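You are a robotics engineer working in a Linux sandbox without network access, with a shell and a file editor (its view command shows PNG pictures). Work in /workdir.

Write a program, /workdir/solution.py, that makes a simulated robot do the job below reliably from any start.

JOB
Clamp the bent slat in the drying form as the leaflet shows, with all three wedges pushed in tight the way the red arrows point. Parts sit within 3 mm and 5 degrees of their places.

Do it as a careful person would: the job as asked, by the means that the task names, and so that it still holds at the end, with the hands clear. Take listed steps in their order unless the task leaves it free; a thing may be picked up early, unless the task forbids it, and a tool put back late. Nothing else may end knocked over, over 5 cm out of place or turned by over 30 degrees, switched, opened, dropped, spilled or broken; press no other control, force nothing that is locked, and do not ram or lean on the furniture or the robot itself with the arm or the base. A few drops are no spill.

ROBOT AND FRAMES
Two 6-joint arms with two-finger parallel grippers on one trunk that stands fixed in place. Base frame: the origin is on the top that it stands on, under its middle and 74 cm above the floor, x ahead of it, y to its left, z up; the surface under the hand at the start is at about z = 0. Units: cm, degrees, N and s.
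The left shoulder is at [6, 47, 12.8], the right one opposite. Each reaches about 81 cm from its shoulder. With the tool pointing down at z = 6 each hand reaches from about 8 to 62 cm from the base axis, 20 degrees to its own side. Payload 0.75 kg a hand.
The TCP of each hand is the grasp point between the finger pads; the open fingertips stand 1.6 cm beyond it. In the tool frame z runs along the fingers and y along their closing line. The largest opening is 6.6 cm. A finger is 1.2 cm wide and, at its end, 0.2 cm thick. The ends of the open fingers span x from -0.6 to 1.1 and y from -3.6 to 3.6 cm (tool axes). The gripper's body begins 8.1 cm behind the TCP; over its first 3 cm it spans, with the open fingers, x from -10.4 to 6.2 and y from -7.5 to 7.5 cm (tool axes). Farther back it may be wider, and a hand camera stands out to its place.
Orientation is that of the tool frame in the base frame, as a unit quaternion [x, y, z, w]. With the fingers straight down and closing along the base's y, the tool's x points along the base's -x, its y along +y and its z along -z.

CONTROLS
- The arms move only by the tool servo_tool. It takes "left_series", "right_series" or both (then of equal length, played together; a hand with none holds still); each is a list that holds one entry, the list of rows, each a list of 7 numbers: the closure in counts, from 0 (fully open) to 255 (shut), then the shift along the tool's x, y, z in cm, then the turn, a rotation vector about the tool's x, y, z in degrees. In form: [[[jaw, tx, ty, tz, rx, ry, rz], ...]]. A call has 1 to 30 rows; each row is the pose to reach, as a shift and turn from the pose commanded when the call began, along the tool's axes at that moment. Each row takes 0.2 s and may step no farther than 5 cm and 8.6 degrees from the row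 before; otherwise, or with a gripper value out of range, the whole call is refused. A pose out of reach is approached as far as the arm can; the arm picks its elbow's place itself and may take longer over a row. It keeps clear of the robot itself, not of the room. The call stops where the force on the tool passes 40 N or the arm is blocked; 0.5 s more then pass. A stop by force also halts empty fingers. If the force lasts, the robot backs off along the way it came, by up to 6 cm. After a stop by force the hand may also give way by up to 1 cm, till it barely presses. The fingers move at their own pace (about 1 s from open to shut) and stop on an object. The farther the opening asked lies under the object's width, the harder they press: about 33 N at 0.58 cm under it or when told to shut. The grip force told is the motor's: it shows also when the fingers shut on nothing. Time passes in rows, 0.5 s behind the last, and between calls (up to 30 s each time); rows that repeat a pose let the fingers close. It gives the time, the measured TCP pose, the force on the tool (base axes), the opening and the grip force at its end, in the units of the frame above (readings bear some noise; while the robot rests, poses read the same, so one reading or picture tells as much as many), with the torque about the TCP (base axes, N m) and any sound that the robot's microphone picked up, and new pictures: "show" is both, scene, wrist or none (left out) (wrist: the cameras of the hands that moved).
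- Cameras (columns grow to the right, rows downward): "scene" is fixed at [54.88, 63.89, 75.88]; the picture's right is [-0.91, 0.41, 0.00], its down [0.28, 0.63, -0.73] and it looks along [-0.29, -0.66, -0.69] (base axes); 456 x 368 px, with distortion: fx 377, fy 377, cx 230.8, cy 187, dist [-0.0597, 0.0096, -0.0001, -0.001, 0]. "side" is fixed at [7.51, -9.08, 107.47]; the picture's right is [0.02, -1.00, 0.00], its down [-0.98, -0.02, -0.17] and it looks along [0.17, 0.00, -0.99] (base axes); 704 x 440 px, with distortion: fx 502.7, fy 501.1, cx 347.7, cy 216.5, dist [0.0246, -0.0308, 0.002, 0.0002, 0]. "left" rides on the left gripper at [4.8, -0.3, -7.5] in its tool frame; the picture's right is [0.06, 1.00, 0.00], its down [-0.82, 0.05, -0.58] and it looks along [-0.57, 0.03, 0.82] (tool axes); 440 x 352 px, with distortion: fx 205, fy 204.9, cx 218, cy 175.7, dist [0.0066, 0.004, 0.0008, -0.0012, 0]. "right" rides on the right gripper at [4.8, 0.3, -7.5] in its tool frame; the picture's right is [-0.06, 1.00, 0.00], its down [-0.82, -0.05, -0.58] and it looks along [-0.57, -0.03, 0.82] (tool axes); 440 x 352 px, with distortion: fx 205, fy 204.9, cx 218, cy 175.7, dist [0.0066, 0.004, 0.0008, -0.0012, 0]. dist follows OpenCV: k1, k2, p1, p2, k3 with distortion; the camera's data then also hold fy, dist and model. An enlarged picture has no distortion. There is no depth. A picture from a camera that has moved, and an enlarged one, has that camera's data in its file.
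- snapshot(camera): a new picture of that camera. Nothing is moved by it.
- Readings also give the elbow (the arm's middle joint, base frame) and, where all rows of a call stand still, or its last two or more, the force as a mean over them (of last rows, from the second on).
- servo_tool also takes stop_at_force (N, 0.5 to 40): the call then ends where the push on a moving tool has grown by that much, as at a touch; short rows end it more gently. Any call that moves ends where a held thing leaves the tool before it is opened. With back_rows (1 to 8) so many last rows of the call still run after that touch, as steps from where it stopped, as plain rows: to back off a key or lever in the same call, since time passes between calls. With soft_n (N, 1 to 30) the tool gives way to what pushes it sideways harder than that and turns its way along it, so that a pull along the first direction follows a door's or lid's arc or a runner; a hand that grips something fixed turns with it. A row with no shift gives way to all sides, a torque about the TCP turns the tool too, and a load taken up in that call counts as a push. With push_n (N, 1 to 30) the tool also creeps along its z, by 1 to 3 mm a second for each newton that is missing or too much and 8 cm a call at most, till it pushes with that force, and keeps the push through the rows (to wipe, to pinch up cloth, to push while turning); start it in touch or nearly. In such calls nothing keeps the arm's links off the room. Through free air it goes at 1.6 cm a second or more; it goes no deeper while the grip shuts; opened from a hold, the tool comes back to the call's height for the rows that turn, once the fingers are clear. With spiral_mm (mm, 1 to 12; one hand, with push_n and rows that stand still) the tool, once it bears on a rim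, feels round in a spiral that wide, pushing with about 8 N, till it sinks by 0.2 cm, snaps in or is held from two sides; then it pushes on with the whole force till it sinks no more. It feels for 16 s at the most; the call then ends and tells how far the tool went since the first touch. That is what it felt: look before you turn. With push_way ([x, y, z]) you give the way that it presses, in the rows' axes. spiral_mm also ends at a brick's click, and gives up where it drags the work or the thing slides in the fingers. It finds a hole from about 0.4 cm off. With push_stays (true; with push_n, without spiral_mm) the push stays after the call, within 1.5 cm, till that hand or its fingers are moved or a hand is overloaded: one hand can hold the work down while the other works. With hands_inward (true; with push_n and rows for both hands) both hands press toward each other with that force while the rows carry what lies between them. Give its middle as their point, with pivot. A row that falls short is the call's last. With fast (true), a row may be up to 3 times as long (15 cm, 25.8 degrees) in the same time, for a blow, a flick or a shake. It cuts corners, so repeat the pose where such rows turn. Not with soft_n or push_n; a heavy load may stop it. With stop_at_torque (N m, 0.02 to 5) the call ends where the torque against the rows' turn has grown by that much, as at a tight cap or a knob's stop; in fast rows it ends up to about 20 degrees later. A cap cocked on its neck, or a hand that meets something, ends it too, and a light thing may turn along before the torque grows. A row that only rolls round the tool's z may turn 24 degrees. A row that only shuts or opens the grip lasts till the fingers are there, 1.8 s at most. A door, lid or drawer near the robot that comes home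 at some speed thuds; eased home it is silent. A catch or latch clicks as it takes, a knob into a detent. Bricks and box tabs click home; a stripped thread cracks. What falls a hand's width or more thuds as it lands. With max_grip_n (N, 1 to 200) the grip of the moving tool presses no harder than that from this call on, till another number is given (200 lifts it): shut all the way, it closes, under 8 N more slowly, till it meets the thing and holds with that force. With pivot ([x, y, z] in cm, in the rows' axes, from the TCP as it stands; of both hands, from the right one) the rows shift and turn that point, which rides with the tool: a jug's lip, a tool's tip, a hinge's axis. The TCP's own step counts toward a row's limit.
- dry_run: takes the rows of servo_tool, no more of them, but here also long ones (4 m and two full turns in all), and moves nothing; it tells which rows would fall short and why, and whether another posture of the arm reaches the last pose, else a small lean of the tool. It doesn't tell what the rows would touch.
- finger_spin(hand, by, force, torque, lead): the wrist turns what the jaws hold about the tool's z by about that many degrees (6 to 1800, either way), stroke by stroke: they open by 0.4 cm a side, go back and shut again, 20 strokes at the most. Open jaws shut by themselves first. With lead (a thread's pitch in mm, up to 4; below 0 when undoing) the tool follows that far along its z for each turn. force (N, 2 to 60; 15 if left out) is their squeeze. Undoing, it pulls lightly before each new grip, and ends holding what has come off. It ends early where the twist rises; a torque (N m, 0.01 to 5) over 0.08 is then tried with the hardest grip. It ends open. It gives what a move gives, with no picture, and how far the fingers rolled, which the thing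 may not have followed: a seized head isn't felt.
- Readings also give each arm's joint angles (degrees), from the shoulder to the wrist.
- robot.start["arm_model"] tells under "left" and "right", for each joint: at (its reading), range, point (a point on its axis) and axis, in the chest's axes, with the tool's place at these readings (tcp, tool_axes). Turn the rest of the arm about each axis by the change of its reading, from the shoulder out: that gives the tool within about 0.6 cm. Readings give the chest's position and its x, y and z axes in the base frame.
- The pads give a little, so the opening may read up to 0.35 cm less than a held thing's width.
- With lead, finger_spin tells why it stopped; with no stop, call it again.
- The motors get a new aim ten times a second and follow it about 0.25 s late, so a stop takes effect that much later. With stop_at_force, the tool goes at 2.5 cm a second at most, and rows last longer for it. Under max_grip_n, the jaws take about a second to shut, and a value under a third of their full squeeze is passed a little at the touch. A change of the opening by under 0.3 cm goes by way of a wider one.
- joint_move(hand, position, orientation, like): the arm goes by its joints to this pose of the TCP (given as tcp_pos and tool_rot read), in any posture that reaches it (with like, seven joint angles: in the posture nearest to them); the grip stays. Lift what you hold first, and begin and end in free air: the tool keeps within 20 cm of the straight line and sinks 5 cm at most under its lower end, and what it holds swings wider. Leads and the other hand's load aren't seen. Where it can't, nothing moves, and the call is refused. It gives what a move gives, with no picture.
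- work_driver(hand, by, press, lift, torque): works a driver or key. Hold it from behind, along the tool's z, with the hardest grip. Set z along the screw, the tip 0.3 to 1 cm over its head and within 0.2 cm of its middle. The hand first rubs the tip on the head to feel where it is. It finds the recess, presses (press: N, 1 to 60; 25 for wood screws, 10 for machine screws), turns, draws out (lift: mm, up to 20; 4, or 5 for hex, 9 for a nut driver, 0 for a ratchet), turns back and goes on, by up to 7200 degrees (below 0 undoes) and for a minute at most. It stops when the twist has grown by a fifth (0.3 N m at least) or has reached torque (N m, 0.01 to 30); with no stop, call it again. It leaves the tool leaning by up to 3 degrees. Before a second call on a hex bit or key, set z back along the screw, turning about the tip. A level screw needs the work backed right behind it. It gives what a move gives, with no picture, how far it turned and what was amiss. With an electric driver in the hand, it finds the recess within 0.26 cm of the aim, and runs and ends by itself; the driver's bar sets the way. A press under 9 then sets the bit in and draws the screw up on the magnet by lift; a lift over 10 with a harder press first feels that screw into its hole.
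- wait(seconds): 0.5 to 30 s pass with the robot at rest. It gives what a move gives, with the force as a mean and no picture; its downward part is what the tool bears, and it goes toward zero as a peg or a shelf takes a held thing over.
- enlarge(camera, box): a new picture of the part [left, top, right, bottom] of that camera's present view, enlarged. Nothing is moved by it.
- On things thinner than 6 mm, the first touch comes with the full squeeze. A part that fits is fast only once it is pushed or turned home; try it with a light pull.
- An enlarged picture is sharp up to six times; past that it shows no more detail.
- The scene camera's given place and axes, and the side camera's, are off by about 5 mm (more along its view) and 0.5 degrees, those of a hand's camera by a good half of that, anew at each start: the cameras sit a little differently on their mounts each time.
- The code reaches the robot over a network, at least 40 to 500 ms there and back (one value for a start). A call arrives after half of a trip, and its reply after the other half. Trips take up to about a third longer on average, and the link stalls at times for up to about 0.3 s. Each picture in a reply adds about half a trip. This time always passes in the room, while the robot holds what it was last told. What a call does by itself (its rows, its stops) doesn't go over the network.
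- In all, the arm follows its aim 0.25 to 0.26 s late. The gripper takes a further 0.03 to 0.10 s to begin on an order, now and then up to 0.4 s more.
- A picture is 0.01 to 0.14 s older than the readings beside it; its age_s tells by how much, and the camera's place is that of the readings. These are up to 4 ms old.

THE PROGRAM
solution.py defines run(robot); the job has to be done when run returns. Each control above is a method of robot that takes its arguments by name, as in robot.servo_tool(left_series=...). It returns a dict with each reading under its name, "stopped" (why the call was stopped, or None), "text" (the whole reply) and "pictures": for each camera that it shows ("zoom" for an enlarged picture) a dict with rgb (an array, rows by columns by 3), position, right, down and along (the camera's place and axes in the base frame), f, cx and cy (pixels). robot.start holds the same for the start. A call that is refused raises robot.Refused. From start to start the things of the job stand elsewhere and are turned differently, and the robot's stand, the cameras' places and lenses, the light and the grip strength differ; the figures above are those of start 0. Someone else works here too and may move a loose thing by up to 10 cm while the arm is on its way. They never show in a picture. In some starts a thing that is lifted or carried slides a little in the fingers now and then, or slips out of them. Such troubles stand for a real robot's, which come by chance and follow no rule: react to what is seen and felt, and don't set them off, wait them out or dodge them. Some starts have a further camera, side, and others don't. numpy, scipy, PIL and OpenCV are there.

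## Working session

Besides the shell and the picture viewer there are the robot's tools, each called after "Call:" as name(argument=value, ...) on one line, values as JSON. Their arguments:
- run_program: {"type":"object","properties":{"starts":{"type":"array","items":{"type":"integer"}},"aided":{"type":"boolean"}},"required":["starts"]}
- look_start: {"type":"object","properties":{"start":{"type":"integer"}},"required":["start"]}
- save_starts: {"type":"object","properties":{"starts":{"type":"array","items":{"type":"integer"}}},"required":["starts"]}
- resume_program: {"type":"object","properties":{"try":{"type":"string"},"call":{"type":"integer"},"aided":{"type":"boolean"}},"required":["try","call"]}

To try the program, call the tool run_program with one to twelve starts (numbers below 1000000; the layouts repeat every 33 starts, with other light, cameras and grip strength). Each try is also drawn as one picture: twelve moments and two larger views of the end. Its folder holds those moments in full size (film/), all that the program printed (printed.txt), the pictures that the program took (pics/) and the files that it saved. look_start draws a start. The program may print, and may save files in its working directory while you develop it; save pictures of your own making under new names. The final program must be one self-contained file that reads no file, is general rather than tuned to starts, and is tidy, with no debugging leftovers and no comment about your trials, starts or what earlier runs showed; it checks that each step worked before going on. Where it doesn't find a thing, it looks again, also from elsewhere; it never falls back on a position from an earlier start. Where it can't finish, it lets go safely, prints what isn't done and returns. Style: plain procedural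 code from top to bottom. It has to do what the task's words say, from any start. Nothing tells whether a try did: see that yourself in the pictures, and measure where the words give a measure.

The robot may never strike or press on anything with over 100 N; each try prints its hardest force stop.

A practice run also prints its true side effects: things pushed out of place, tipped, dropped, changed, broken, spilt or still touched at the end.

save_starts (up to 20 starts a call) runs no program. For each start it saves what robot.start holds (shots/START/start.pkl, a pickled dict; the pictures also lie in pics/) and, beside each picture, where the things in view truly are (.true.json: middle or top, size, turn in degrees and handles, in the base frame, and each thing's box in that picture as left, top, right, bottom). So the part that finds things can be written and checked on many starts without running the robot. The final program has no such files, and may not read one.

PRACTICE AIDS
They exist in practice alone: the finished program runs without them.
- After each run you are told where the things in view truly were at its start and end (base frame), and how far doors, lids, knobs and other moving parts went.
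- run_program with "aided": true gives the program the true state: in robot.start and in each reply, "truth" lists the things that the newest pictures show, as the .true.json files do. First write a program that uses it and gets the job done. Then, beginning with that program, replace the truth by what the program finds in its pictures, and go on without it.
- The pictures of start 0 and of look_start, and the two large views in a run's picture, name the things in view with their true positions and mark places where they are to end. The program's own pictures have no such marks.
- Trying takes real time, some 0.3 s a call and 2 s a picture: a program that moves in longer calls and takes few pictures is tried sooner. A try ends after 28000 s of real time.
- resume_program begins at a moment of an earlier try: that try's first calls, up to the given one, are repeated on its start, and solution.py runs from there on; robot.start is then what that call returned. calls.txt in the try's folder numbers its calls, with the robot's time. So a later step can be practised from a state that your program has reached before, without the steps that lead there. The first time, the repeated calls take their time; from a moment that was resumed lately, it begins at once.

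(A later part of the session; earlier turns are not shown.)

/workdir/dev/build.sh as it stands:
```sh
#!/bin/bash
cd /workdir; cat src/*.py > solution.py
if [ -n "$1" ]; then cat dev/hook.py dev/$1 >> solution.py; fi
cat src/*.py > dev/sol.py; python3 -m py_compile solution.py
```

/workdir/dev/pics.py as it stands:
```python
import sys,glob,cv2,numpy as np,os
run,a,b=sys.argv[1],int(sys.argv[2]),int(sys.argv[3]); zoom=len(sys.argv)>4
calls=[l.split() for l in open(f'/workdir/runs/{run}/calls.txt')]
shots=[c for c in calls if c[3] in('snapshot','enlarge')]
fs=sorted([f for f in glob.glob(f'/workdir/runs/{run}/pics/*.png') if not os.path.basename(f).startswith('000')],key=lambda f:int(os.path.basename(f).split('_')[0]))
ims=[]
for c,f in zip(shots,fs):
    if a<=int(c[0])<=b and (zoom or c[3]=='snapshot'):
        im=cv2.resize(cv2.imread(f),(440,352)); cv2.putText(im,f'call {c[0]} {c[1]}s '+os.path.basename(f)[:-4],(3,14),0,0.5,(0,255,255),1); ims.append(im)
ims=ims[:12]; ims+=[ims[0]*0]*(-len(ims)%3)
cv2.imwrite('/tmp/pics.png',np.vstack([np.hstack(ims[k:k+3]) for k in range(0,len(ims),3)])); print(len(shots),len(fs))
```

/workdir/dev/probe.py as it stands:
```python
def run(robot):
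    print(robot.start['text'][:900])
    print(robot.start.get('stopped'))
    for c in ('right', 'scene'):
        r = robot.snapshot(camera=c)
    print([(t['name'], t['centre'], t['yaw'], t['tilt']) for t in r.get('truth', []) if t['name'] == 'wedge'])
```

Call:
resume_program(try="059_start126", call=501, aided=true)

```text
start 126: the program ran to its end; ended at 774 s after 2 calls; force stops 0; side effects: none; picture: runs/060_start126/film.png
truly, at the start (base frame, cm): bent slat middle [19.4, 23.4, 2.6], turned 172.0 degrees; curved clamping block middle [34.8, 36.5, 1.5], turned 19.0 degrees; bench dog middle [4.6, -26.4, 1.2], turned -101.0 degrees; wedge middle [51.7, -31.4, 2.1], turned 174.0 degrees; bench dog middle [37.2, -28.3, 3.8], turned 2.0 degrees; wedge middle [-0.9, -30.0, 2.1], turned 35.0 degrees; bench dog middle [34.2, -23.1, 3.8], turned -159.0 degrees; wedge middle [6.8, -17.6, 2.1], turned 82.0 degrees; leaflet middle [50.2, -3.6, 13.3], turned -90.0 degrees; dog stand middle [18.4, -27.7, 1.3], turned -101.0 degrees
truly, at the end (base frame, cm): bent slat middle [26.5, -1.7, 5.4], turned -90.0 degrees; curved clamping block middle [25.0, -1.3, 4.3], turned -90.0 degrees; bench dog middle [21.0, -12.4, 4.6], turned 102.0 degrees; wedge middle [21.4, -1.3, 4.9], turned -96.0 degrees; bench dog middle [21.1, 10.0, 4.6], turned -44.0 degrees; wedge middle [23.1, 9.2, 4.9], turned -114.0 degrees; bench dog middle [19.3, -1.2, 4.6], turned 55.0 degrees; wedge middle [6.8, -17.6, 2.1], turned 82.0 degrees; dog stand middle [18.4, -27.7, 1.3], turned -101.0 degrees; narrow slat middle [29.7, 64.7, 1.0], turned -3.0 degrees; wide splat middle [21.2, 64.7, 1.0], turned -1.0 degrees; peg stand middle [37.0, 66.5, 0.9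], turned -90.0 degrees; leaflet middle [50.2, -3.6, 13.3], turned -90.0 degrees
time_s: 773.5
left_tcp_pos: [30.65, 42.0, 28.08]
left_tool_rot: [0.17, 0.985, 0.005, 0.017]
left_contact_force: [0.1, -0.6, -0.2]
left_ft_torque: [0.01, 0.04, 0.01]
left_grip_width: 6.62
left_grasp_force: 0.1
left_joint angles: [12.0, -20.8, 0.0, 101.1, -0.6, 97.9, -7.8]
left_elbow: [1.13, 47.93, 43.16]
right_tcp_pos: [6.21, -15.05, 5.05]
right_tool_rot: [-0.635, 0.772, 0.021, 0.006]
right_contact_force: [-0.9, -2.1, -0.6]
right_ft_torque: [-0.08, -0.02, 0.04]
right_grip_width: 3.72
right_grasp_force: 0.0
right_joint angles: [89.0, 1.8, 0.0, 124.1, 1.3, 51.9, 9.3]
right_elbow: [6.2, -40.24, 42.77]
right joints allow a turn about the tool's z of: [160.0, -180.0]
chest position: [0.0, -0.01, 12.79]
chest axes: [[1.0, 0.0, 0.0], [0.0, 1.0, 0.0], [0.0, 0.0, 1.0]]
None
[('wedge', [21.4, -1.3, 4.9], -96.0, 0), ('wedge', [23.1, 9.2, 4.9], -114.0, 0), ('wedge', [6.8, -17.6, 2.1], 82.0, 0)]
```

```bash
cd /workdir && cp solution.py dev/probe.py; dev/build.sh; ls runs/060*/pics; python3 dev/pics.py 059_start132 490 625
```

```text
555_right.json
555_right.png
556_scene.json
556_scene.png
195 195
```

```bash
cd /workdir && cp dev/probe.py solution.py && sed -i "s/\[:900\]/[330:1100]/" solution.py
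```

```text
(no output)
```

Call:
resume_program(try="059_start126", call=503, aided=true)

```text
start 126: the program ran to its end; ended at 778 s after 2 calls; force stops 0; side effects: df wedge3 is still touched; picture: runs/061_start126/film.png
truly, at the start (base frame, cm): bent slat middle [19.4, 23.4, 2.6], turned 172.0 degrees; curved clamping block middle [34.8, 36.5, 1.5], turned 19.0 degrees; bench dog middle [4.6, -26.4, 1.2], turned -101.0 degrees; wedge middle [51.7, -31.4, 2.1], turned 174.0 degrees; bench dog middle [37.2, -28.3, 3.8], turned 2.0 degrees; wedge middle [-0.9, -30.0, 2.1], turned 35.0 degrees; bench dog middle [34.2, -23.1, 3.8], turned -159.0 degrees; wedge middle [6.8, -17.6, 2.1], turned 82.0 degrees; leaflet middle [50.2, -3.6, 13.3], turned -90.0 degrees; dog stand middle [18.4, -27.7, 1.3], turned -101.0 degrees
truly, at the end (base frame, cm): bent slat middle [26.5, -1.7, 5.4], turned -90.0 degrees; curved clamping block middle [25.0, -1.3, 4.3], turned -90.0 degrees; bench dog middle [21.0, -12.4, 4.6], turned 102.0 degrees; wedge middle [21.4, -1.3, 4.9], turned -96.0 degrees; bench dog middle [21.1, 10.0, 4.6], turned -44.0 degrees; wedge middle [23.1, 9.2, 4.9], turned -114.0 degrees; bench dog middle [19.3, -1.2, 4.6], turned 55.0 degrees; wedge middle [6.7, -17.7, 5.6], turned 82.0 degrees; dog stand middle [18.4, -27.7, 1.3], turned -101.0 degrees; round peg middle [37.0, 64.0, 2.3], turned -90.0 degrees; narrow slat middle [29.7, 64.7, 1.0], turned -3.0 degrees; wide splat middle [21.2, 64.7, 1.0], turned -1.0 degrees; peg stand middle [37.0, 66.5, 0.9], turned -90.0 degrees; round peg middle [37.0, 69.0, 2.3], turned -90.0 degrees; leaflet middle [50.2, -3.6, 13.3], turned -90.0 degrees
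.18, 8.48]
right_tool_rot: [-0.636, 0.771, 0.021, 0.006]
right_contact_force: [-0.4, 0.4, -4.5]
right_ft_torque: [0.14, 0.05, 0.0]
right_grip_width: 2.15
right_grasp_force: 33.2
right_joint angles: [88.9, -2.1, 0.0, 121.2, 1.3, 58.8, 9.2]
right_elbow: [6.2, -42.34, 43.17]
right joints allow a turn about the tool's z of: [160.0, -180.0]
chest position: [0.0, -0.01, 12.79]
chest axes: [[1.0, 0.0, 0.0], [0.0, 1.0, 0.0], [0.0, 0.0, 1.0]]
None
[('wedge', [21.4, -1.3, 4.9], -96.0, 0), ('wedge', [23.1, 9.2, 4.9], -114.0, 0), ('wedge', [6.7, -17.7, 5.6], 82.0, 0)]
```

```bash
cd /workdir && dev/build.sh; python3 - <<'E'
import cv2,glob,numpy as np
ims=[cv2.resize(cv2.imread(f),(660,528)) for r in ('060','061') for f in sorted(glob.glob(f'/workdir/runs/{r}*/pics/*right.png'))]
cv2.imwrite('/tmp/p126b.png',np.hstack(ims))
E
```

```text
(no output)
```

View /tmp/p126b.png

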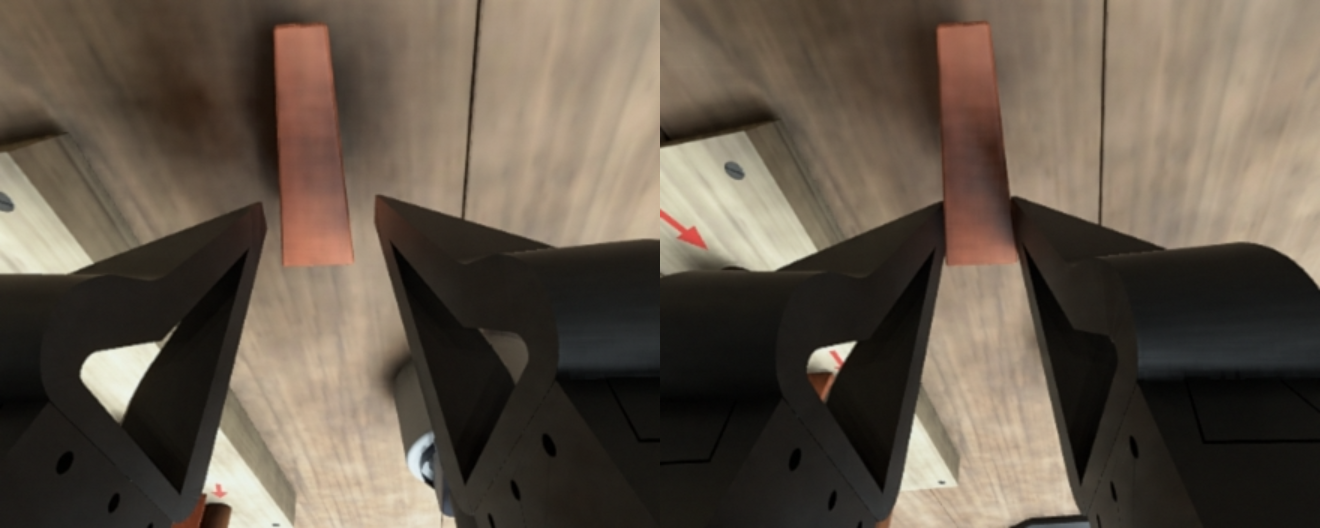

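```bash
cd /workdir && sed -n 556,592p runs/059_start126/calls.txt | awk '{printf "%s %s %s|", $1,$2,substr($4,1,5)} END {print ""}'; sed -n 630,668p runs/059_start126/calls.txt | awk '{printf "%s %s %s|", $1,$2,substr($4,1,5)} END {print ""}'; awk 'NR>1 && $4=="servo_tool" && $2-p<1.02 {printf "%s(%.1f) ", $1, $2-p} {p=$2} END {print ""}' runs/059_start126/calls.txt; for s in 122 123 124 125 127 128 129 130 131 132; do echo -n "$s: "; grep joint_move runs/059_start$s/calls.txt | awk '{printf "%s@%d ", $1,$2} END {print ""}'; done
```

```text
556 859.5 servo|557 861.0 servo|558 861.2 snaps|559 861.6 enlar|560 862.7 servo|561 863.8 servo|562 864.9 servo|563 866.0 servo|564 867.8 servo|565 869.5 servo|566 876.7 servo|567 878.2 servo|568 878.4 snaps|569 878.7 enlar|570 880.5 servo|571 881.9 servo|572 883.0 servo|573 884.1 servo|574 885.3 servo|575 886.4 servo|576 887.5 servo|577 888.6 servo|578 889.7 servo|579 890.8 servo|580 892.0 servo|581 893.1 servo|582 895.3 servo|583 896.4 servo|584 897.4 servo|585 899.5 servo|586 901.4 servo|587 902.4 joint|588 906.9 servo|589 907.1 snaps|590 907.5 enlar|591 909.1 servo|592 910.6 servo|
630 964.9 servo|631 966.0 servo|632 967.1 servo|633 968.3 servo|634 970.2 servo|635 972.3 servo|636 976.5 servo|637 976.8 snaps|638 977.1 enlar|639 978.6 servo|640 980.2 servo|641 980.4 snaps|642 980.8 enlar|643 982.3 servo|644 983.3 joint|645 985.4 servo|646 985.6 snaps|647 987.2 servo|648 989.7 servo|649 989.9 snaps|650 991.5 servo|651 996.5 servo|652 996.7 snaps|653 997.1 enlar|654 998.7 servo|655 1000.4 servo|656 1000.7 snaps|657 1001.0 enlar|658 1002.6 servo|659 1004.6 servo|660 1004.8 snaps|661 1005.1 enlar|662 1009.5 servo|663 1010.9 servo|664 1011.8 joint|665 1015.3 servo|666 1015.6 snaps|667 1015.9 enlar|668 1017.5 servo|
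117(0.9) 317(0.9) 318(1.0) 319(1.0) 320(0.9) 332(1.0) 351(0.9) 405(1.0) 406(1.0) 410(1.0) 411(0.9) 412(0.9) 424(1.0) 450(0.9) 501(0.9) 584(1.0) 
122: 1@0 3@3 543@868 
123: 1@0 3@5 621@811 641@831 
124: 1@0 3@5 660@987 680@1009 802@1183 822@1206 
125: 1@0 3@3 142@230 150@243 155@254 375@561 565@823 585@846 
127: 1@0 3@4 82@136 87@143 552@723 572@743 589@761 624@793 
128: 1@0 3@5 582@825 602@847 
129: 1@0 3@4 574@843 594@865 
130: 1@1 3@6 611@1006 631@1033 
131: 1@1 3@6 556@996 576@1026 
132: 1@0 3@5 508@731 513@743 564@807 569@815 726@1029 746@1052 
```

View /tmp/pics.png

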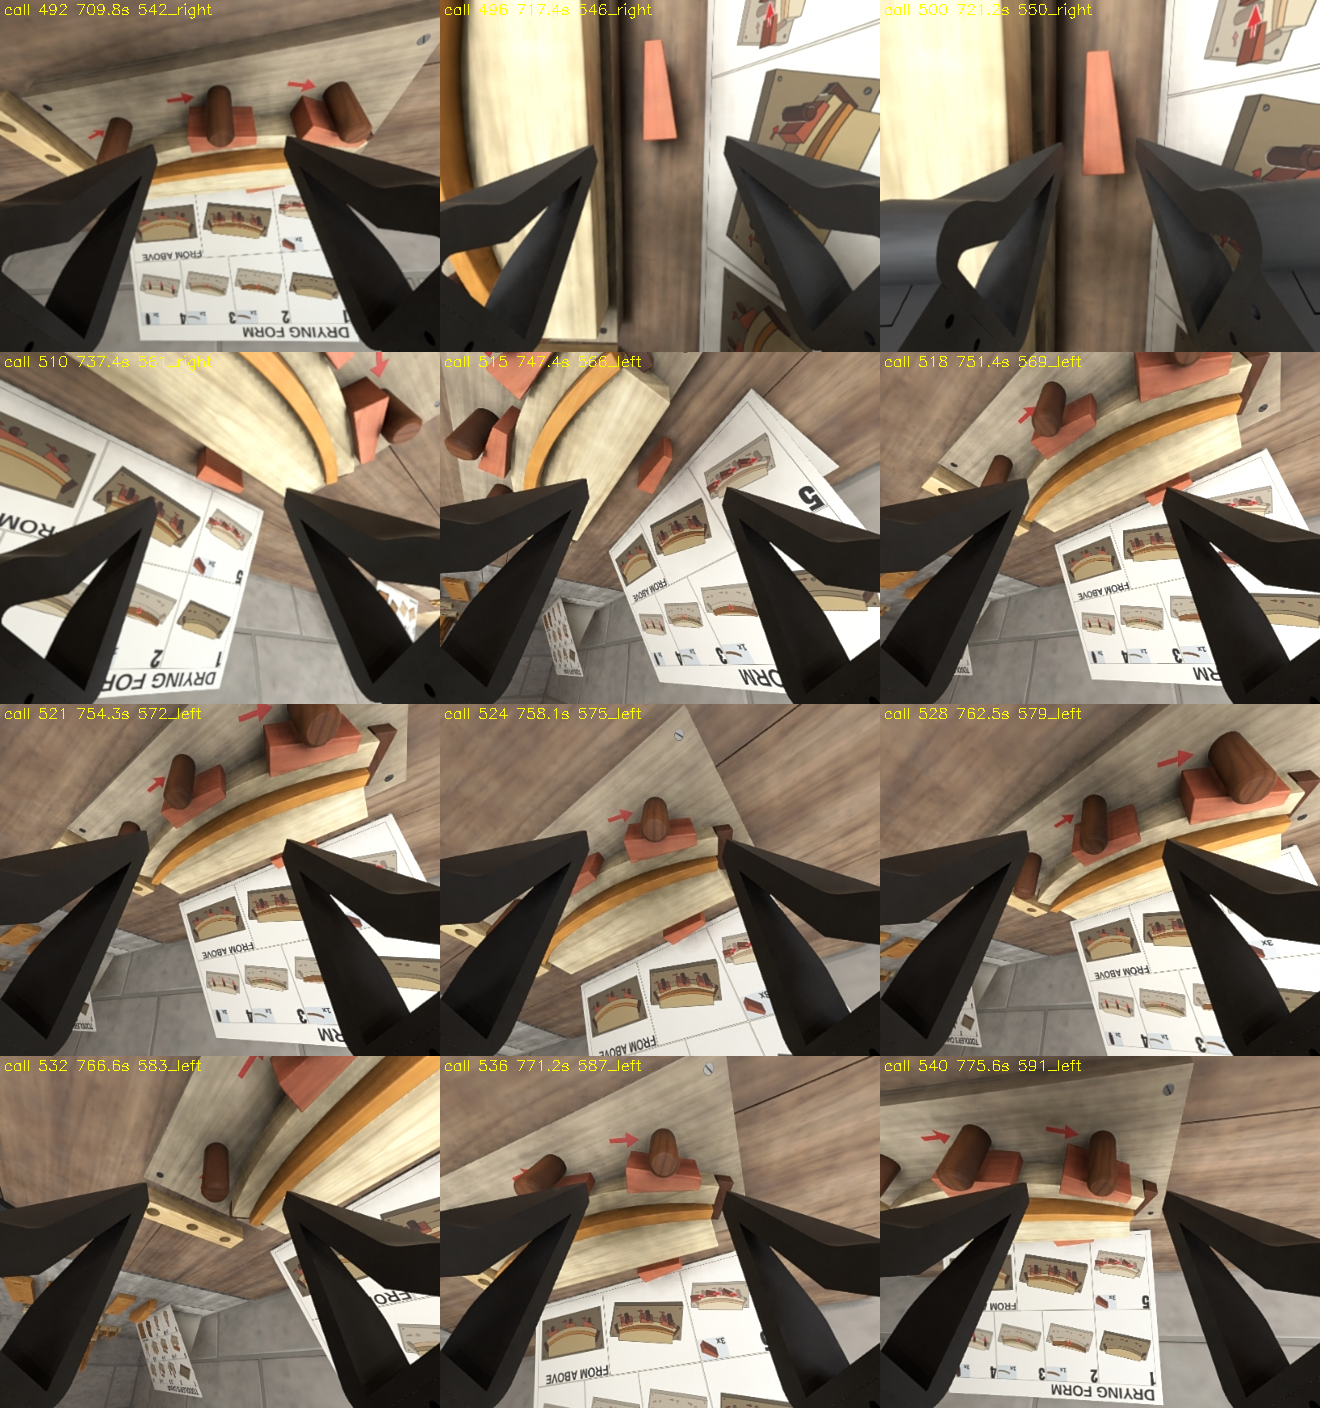

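```bash
cd /workdir && md5sum solution.py solution_final_d.py && ls && wc -l src/*.py
```

```text
d83a26e1d8b91b7954947726e1d194a8  solution.py
d83a26e1d8b91b7954947726e1d194a8  solution_final_d.py
__pycache__
dev
pics
runs
shots
solution.py
solution_final_a.py
solution_final_b.py
solution_final_c.py
solution_final_d.py
src
src_ctx10a
src_ctx10b
src_ctx11a
src_ctx11b
src_ctx7a
src_ctx8a
src_ctx9a
start0
v
   287 src/10_geometry.py
   388 src/20_arm.py
   261 src/30_views.py
   365 src/40_finding.py
   314 src/50_planning.py
   343 src/60_handling.py
   284 src/90_run.py
  2242 total
```

```bash
cd /workdir && cat src/50_planning.py
```

```text
# ---------------------------------------------------------------- choosing grips and postures
# A grip is the tool's pose in the part's frame, with the part's width between the fingers.

def make_grip(axes, tip, width, cost=0.0):
    return {"pose": pose(axes, np.array(tip) - axes @ FINGERTIP), "width": width, "cost": cost}


def dog_grip(tilt):
    """Grips that have the camera look along the dog cost more, since they show little of it and hide the hole."""
    axes = pointing_down(0, tilt)
    tip = axes[:, 2] * 0.6 + [0, 0, 1.7 if abs(tilt) < 60 else 0.9]
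    return make_grip(axes, tip, 2 * DOG_RADIUS, 4 * np.exp(-((tilt - 25) / 22) ** 2))


def wedge_grip(axes):
    """Across the thickness near the thick end; from far over the thin end, in the middle, so that it can't swing."""
    if axes[0, 2] < -0.6:
        return make_grip(axes, (-0.2, 0, 0.25), 1.8)
    return make_grip(axes, (-1.7, 0, WEDGE_HEIGHT / 2 - 0.95), 2.12)


def flat_wedge_grip(axes):
    """Across the height of a wedge that lies on its side."""
    axes = rot_x(-90) @ axes
    return make_grip(axes, axes[:, 2] * 0.25 - [1.5, 0, 0], WEDGE_HEIGHT)


def band_grips(radii, height, crown, depths):
    """Grips across the thickness of a band that stands, and across the height of one that lies.

    Those off its middle or less deep cost more; they serve where it is close to something else.
    """
    grips, thickness = [], np.ptp(radii)
    for yaw, angle in itertools.product((90, 270), (0, 7, -7, 14, -14)):
        lower, here = crown * (angle / ARC_HALF_ANGLE) ** 2, []
        for depth in depths:
            cost = abs(angle) / 3 + 3.5 * (depths[0] - depth)
            here += [make_grip(pointing_down(yaw, tilt), (0, 0, height / 2 - depth), thickness, cost)
                     for tilt in ((-18, 0, 18) if cost else range(-35, 36, 7))]
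        for side, tilt in itertools.product((1, -1), (-18, 0, 18)):
            axes, tip = rot_y(90 * side) @ pointing_down(yaw, tilt), (-side * (thickness / 2 - 0.2), 0, -lower / 2)
            here.append(make_grip(axes, tip, height - lower + 0.2, abs(angle) / 2))
        grips += [{**grip, "pose": along_arc(angle, np.mean(radii)) @ grip["pose"]} for grip in here]
    return grips


GRIPS = {
    "slat": band_grips(SLAT_RADII, SLAT_HEIGHT, SLAT_CROWN, (3.2, 1.7)),
    "block": band_grips(BLOCK_RADII, BLOCK_HEIGHT, 0, (2.1,)),
    "wedge": [wedge_grip(pointing_down(yaw, tilt)) for yaw in (0, 180) for tilt in range(-48, 49, 8)]
    + [flat_wedge_grip(pointing_down(yaw, tilt)) for yaw in (0, 180) for tilt in (-46, -40, -20, 0, 20, 40, 46)],
    "dog": [dog_grip(side * tilt) for tilt in (12, 24, 36, 45, 54, 70, 90, 110, 135) for side in (1, -1)]
    + [dog_grip(0), dog_grip(180)],
}
RAISING_ROLL = {"slat": 61, "block": 52}
BENCH_HALF_WIDTH = 51
SYMMETRIES = {"slat": [np.eye(4)], "block": [np.eye(4)], "wedge": [np.eye(4), pose(rot_x(180))],
              "dog": [pose(rot_z(angle)) for angle in range(0, 360, 15)]}


def above(tool, height, back=0.0):
    return shift(0, 0, height) @ tool @ shift(0, 0, -back)


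def way_out(tool):
    """The most upward direction in which the fingers slide off a part: straight up but for a hand rolled a little."""
    across = tool[:3, 1] * (0.15 < abs(tool[2, 1]) < 0.76)
    return unit([0, 0, 1] - across[2] * across)


def clearing_height(kind, placed, tool):
    """How far the tool must rise for its fingertips to clear the part that they grip."""
    top = (apply(placed, SHAPES[kind]["edges"][:, :3]) @ way_out(tool)).max()
    return min(top - apply(tool, FINGERTIP) @ way_out(tool) + 1.0, 5.5)


def clear_of(kind, placed, tool, back=0.0):
    """The tool drawn up off a part, and then back along its fingers."""
    return shift(clearing_height(kind, placed, tool) * way_out(tool)) @ tool @ shift(0, 0, -back)


def posture_cost(hand, tool):
    """Grows near the joints' limits, at long reach, near the arm's foot or the other arm, and near failed poses."""
    margin = joint_margin(hand, tool)
    foot = norm(apply(tool, HAND_CORE) - SHOULDER[hand] + [0, 0, 9.7], axis=1).min() - 15
    if margin < 2 or foot < -0.3:
        return np.inf
    reach = norm(apply(tool, [0, 0, -HAND_LENGTH]) - SHOULDER[hand])
    crowding = max(0, 28 - norm(tool[:2, 3] - parking_pose(OTHER[hand])[:2, 3]))
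    failed = sum(side == hand and norm(untwist(inv(other) @ tool) / [9, 9, 9, 25, 25, 25]) < 1
                 for side, other in WORLD["shunned"])
    return (0.12 * max(0, 14 - margin) + (max(0, reach - 49) / 6.5) ** 2 + 4 * max(0, 1.6 - foot) ** 2 + 0.5 * crowding
            + 9 * failed)


def room_cost(hand, tool, width, things, handled=()):
    """Grows as the fingers come near other things, or the rest of the arm near anything."""
    balls = arm_balls(hand, tool, width)
    fingers = balls_clearance(balls[balls[:, 3] == 0], things)
    body = balls_clearance(balls[balls[:, 3] > 0], [*things, *handled])
    return np.inf if fingers < 0.03 or body < 0.7 else 5 * max(0, 0.6 - fingers) + 1.2 * max(0, 2.5 - body)


def stances(kind, placed, things, margins, only=None, rolled=False):
    """For each hand and grip, the best way to hold a part at a pose: cost, tool pose, part's pose and opening."""
    best, part = {}, {"kind": kind, "pose": placed}
    for hand, (number, grip) in itertools.product(SHOULDER, enumerate(GRIPS[kind])):
        if only is not None and (hand, number) not in only:
            continue
        options = []
        for twin in (placed @ symmetry for symmetry in SYMMETRIES[kind]):
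            tool = twin @ grip["pose"]
            if rolled or abs(tool[2, 1]) < (0.15 if kind == "dog" else 0.74) and tool[2, 2] < -0.55:
                cost = posture_cost(hand, tool) + 7 * (1 + tool[2, 2]) + grip["cost"] / 2
                if cost < np.inf:
                    high = clear_of(kind, placed, tool, 4)
                    options.append((cost + 0.5 * posture_cost(hand, high), tool, twin, high))
        for cost, tool, twin, high in sorted(options, key=lambda option: option[0]):
            if cost >= best.get((hand, number), [np.inf])[0]:
                break
            for extra, margin in enumerate(margins):
                width = min(grip["width"] + margin, FULL_OPENING)
                total = cost + 1.5 * extra + room_cost(hand, tool, width, things, [part])
                if total < best.get((hand, number), [np.inf])[0] and room_cost(hand, high, width, things) < np.inf:
                    best[hand, number] = (total, tool, twin, width)
    return best


def ways_to_pick(thing, things):
    """The stances for picking a part up. Beside something tall the hand may lean away and tip a wedge as it shuts."""
    kind, placed = thing["kind"], thing["pose"]
    picks = stances(kind, placed, things, (1.6, 0.7))
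    if kind == "wedge" and abs(placed[2, 2]) > 0.97 and all(pick[0] > 3 for pick in picks.values()):
        pivot = shift(placed[:3, 3] + [0, 0, WEDGE_HEIGHT / 2 - 0.5])
        for roll in (20, -20, 30, -30):
            tipped = pivot @ pose(rot_vec(roll * placed[:3, 0])) @ inv(pivot) @ placed
            for key, (cost, *stance) in stances(kind, tipped, things, (1.6,)).items():
                if cost + abs(roll) / 7 < picks.get(key, [np.inf])[0]:
                    picks[key] = (cost + abs(roll) / 7, *stance)
    return picks


def pair_up(picks, puts):
    """The cheapest hand and grip that serve both to pick a part up and to put it down."""
    plans = [{"cost": picks[key][0] + puts[key][0], "hand": key[0], "grip": key[1], "from": picks[key][2],
              "opening": picks[key][3], "to": puts[key][2]} for key in picks if key in puts]
    return min(plans, key=lambda plan: plan["cost"], default={"cost": np.inf})


def from_feet(points):
    return np.min([norm(points[:, :2] - shoulder[:2], axis=1) for shoulder in SHOULDER.values()], axis=0)


def open_room(thing, points):
    """How far points are from all other things, the arms' feet, the trunk and the ends of the bench."""
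    bounds = [from_feet(points) - 11, norm(points[:, :2], axis=1) - 10,
              BENCH_HALF_WIDTH - abs(points[:, 1] - form_pose()[1, 3])]
    return np.min([distance_to(other, points, 20) for other in obstacles([thing])] + bounds, axis=0)


def free_spots(thing, count):
    """The most open places on the table to set a part down on, within easy reach of an arm."""
    spots = np.array([[x, y, 3.0] for x in range(12, 50, 3) for y in range(-48, 49, 3)])
    room = open_room(thing, spots)
    merit = np.where(room > 4.5, np.minimum(room, 19 if thing["kind"] in BANDS else 10), -np.inf)
    merit -= 0.04 * norm(spots - thing["pose"][:3, 3], axis=1) + 0.1 * abs(from_feet(spots) - 33)
    chosen = []
    while len(chosen) < count and merit.max() > -np.inf:
        chosen.append(spots[merit.argmax()])
        merit[norm(spots - chosen[-1], axis=1) < 13] = -np.inf
    return chosen


def open_poses(thing, axes, spots, yaws):
    """A part set down on each spot and turned each way, where that leaves room round it; gives pose and room."""
    for spot, yaw in itertools.product(spots, yaws):
        placed = set_down(thing["kind"], pose(rot_z(yaw) @ axes, spot)[None])[0]
        room = open_room(thing, corners_of({**thing, "pose": placed})).min()
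        if room > 1.5:
            yield placed, room


def interim_poses(thing):
    """Stable poses in which a part may be set down to be gripped anew, each with the room that it has."""
    kind, upright = thing["kind"], thing["pose"][2, 2] > 0.97
    fallen = {"dog": [rot_y(90)], "wedge": [axes for axes, _, _ in RESTS["wedge"]]}
    rests = [np.eye(3)] if upright or kind in BANDS else fallen[kind]
    spots, yaws = free_spots(thing, 4), range(0, 360, 360 if kind == "dog" and upright else 45)
    return [entry for axes in rests for entry in open_poses(thing, axes, spots, yaws)]


def stood_up(kind, placed):
    """The upright pose that a band leaning past its tipping point falls into."""
    return set_down(kind, pose(rot_z(bearing(placed[:3, 1]) - 90), placed[:3, 3])[None])[0]


def plan_raising(thing, picks, things):
    """How to take a band that lies on its side to an open place, rolled so far that it tips upright when let go."""
    kind, plans = thing["kind"], [{"cost": np.inf}]
    lean = rot_y(-np.sign(thing["pose"][2, 0]) * (90 - RAISING_ROLL[kind]))
    for leaning, room in open_poses(thing, lean, free_spots(thing, 5), range(0, 360, 20)):
        plan = pair_up(picks, stances(kind, above(leaning, 1.5), things, (0,), picks, True))
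        plans.append({**plan, "cost": plan["cost"] + max(0, 5 - room), "to": leaning, "final": False})
    return min(plans, key=lambda plan: plan["cost"])


def one_regrip_before(interims, puts):
    """For each hand and grip, the best stance at an interim pose from which a new grip leads on to one of the puts."""
    best = {}
    for holds, room in interims:
        onward = pair_up(holds, puts)["cost"] + 6 + max(0, 4 - room)
        for key, (cost, *stance) in holds.items():
            if cost + onward < best.get(key, [np.inf])[0]:
                best[key] = (cost + onward, *stance)
    return best


def plan_carry(thing, goal, by_way=True):
    """How to bring a part to its goal; where one grip won't do it well, the plan leads to an interim pose."""
    kind, things = thing["kind"], obstacles([thing])
    picks, puts = ways_to_pick(thing, things), stances(kind, goal, things, (0.7,))
    if not puts:
        raise Trouble(f"no hand has room to put the {kind} in its place")
    if kind in BANDS and abs(thing["pose"][2, 2]) < 0.7 and by_way:
        return plan_raising(thing, picks, things)
    plan = {**pair_up(picks, puts), "final": True}
    if plan["cost"] > 14 and by_way and picks:
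        interims = [(stances(kind, interim, things, (1.6,)), room) for interim, room in interim_poses(thing)]
        for _ in range(3):
            puts = one_regrip_before(interims, puts)
            plan = min(plan, {**pair_up(picks, puts), "final": False}, key=lambda option: option["cost"])
    return plan


def plan_push(thing, spot, direction, length, hands):
    """Hand and tool pose with the shut fingertips leading at a spot, to push along a level direction."""
    things, options = obstacles([thing]), []
    sides = ((180, 16), (0, 25), (90, 29), (270, 29))
    for hand, (yaw, lead), more, lean in itertools.product(hands, sides, (0, 8), (0, -15, 15, -30, 30)):
        axes = rot_z(bearing(direction)) @ rot_x(lean) @ rot_y(-lead - more) @ pointing_down(yaw)
        front = {180: [0.86, 0, 0], 0: [-0.12, 0, 0], 90: [0.37, -0.15, 0], 270: [0.37, 0.15, 0]}[yaw]
        tool = pose(axes, spot - axes @ (np.array(front) + [0, 0, FINGERTIP[2]]))
        stroke = [shift(direction * reach) @ tool for reach in np.linspace(-0.6, length, 2 + int(abs(length) / 4))]
        ends = (stroke[0], stroke[-1], above(stroke[0], 5))
        cost = sum(posture_cost(hand, end) for end in ends) / 2 + 7 * (1 + tool[2, 2])
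        options.append((cost + 0.004 * abs(way_state(hand, tool)[3] - way_state(hand, tool_pose(hand))[3])
                        + 1.5 * (hand != hands[0]), hand, tool, stroke))
    best = (np.inf, None, None)
    for cost, hand, tool, stroke in sorted(options, key=lambda option: option[0]):
        if cost < best[0]:
            cost += max(room_cost(hand, end, 0, things, [thing]) for end in stroke)
            best = min(best, (cost, hand, tool), key=lambda option: option[0])
    if best[0] == np.inf:
        raise Trouble(f"no hand has room to push the {thing['kind']}")
    return best[1:]


def plan_shove(thing):
    """Stance, direction and length of the shortest push that brings a hemmed-in part to where it can be gripped.

    A band is pushed across its length only, as the fingertips would glance off its curve.
    """
    things, placed, plans = obstacles([thing]), thing["pose"], []
    level = placed[:3, np.argmin(abs(placed[2, :3]))]
    for direction in (rot_z(bearing(level) + angle)[:, 0] for angle in range(0, 360, 90)):
        if thing["kind"] in BANDS and abs(direction @ placed[:3, 1]) > 0.7:
            continue
        for length in range(2, 19, 2):
            corners = corners_of(thing) + length * direction + [0, 0, 0.4]
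            if min(distance_to(other, corners).min() for other in things) < -0.2:
                break
            holds = stances(thing["kind"], shift((length - 1.5) * direction) @ placed, things, (1.6,))
            if sum(hold[0] < 9 for hold in holds.values()) > 2:
                plans.append((length, direction))
                break
    for length, direction in sorted(plans, key=lambda plan: plan[0]):
        behind = placed[:3, 3] - 20 * direction
        spot = behind + direction * first_hit(thing, behind, direction[None])[0]
        try:
            return plan_push(thing, spot, direction, length, nearest_hands(spot)), direction, length
        except Trouble:
            continue
    raise Trouble(f"there is no way to grip the {thing['kind']} and bring it to its place")


def plan_look(points, distance, hands, unlike, skip, facing):
    """Hand and tool pose whose camera shows points from a distance, from another side than the poses unlike.

    With facing, a bearing, it looks that way at a slant.
    """
    options, things, spot = [], obstacles(), (points.min(0) + points.max(0)) / 2
    yaws = range(0, 360, 20) if facing is None else facing + np.array([-7, 0, 7])
    tilts = (-20, 0, 18) if facing is None else (-24, -14, -4)
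    for hand, yaw, tilt in itertools.product(hands, yaws, tilts):
        axes, view = pointing_down(yaw, tilt), WORLD["first_views"][hand]
        eye = spot - axes @ [-0.31, 0, 0.95] * distance
        tool = pose(axes, eye - axes @ CAMERA)
        cost = posture_cost(hand, tool) + 0.02 * abs(tilt - 8) + 2 * (hand != hands[0])
        if cost < np.inf:
            pixels = project(view, apply(inv(view["camera"]) @ view["tool"] @ inv(tool), points))
            cost += 10 * np.mean(sample(255 - view["mask"], pixels) < 255)
            cost += 0.004 * abs(way_state(hand, tool)[3] - way_state(hand, tool_pose(hand))[3])
            cost += sum(max(0, 5 - norm(untwist(inv(other) @ tool)[3:]) / 20) for other in unlike)
            options.append((cost, hand, tool, eye))
    best = (np.inf, None, None)
    for cost, hand, tool, eye in sorted(options, key=lambda option: option[0]):
        if cost < best[0] and balls_clearance(arm_balls(hand, tool, FULL_OPENING), things) > 2.5:
            hits = np.min([first_hit(thing, eye, points - eye) for thing in obstacles(skip)], axis=0)
            best = min(best, (cost + 6 * np.mean(hits < 1 - 0.6 / distance), hand, tool), key=lambda option: option[0])
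    if best[0] == np.inf:
        raise Trouble("no camera can be brought to look there")
    return best[1:]
```

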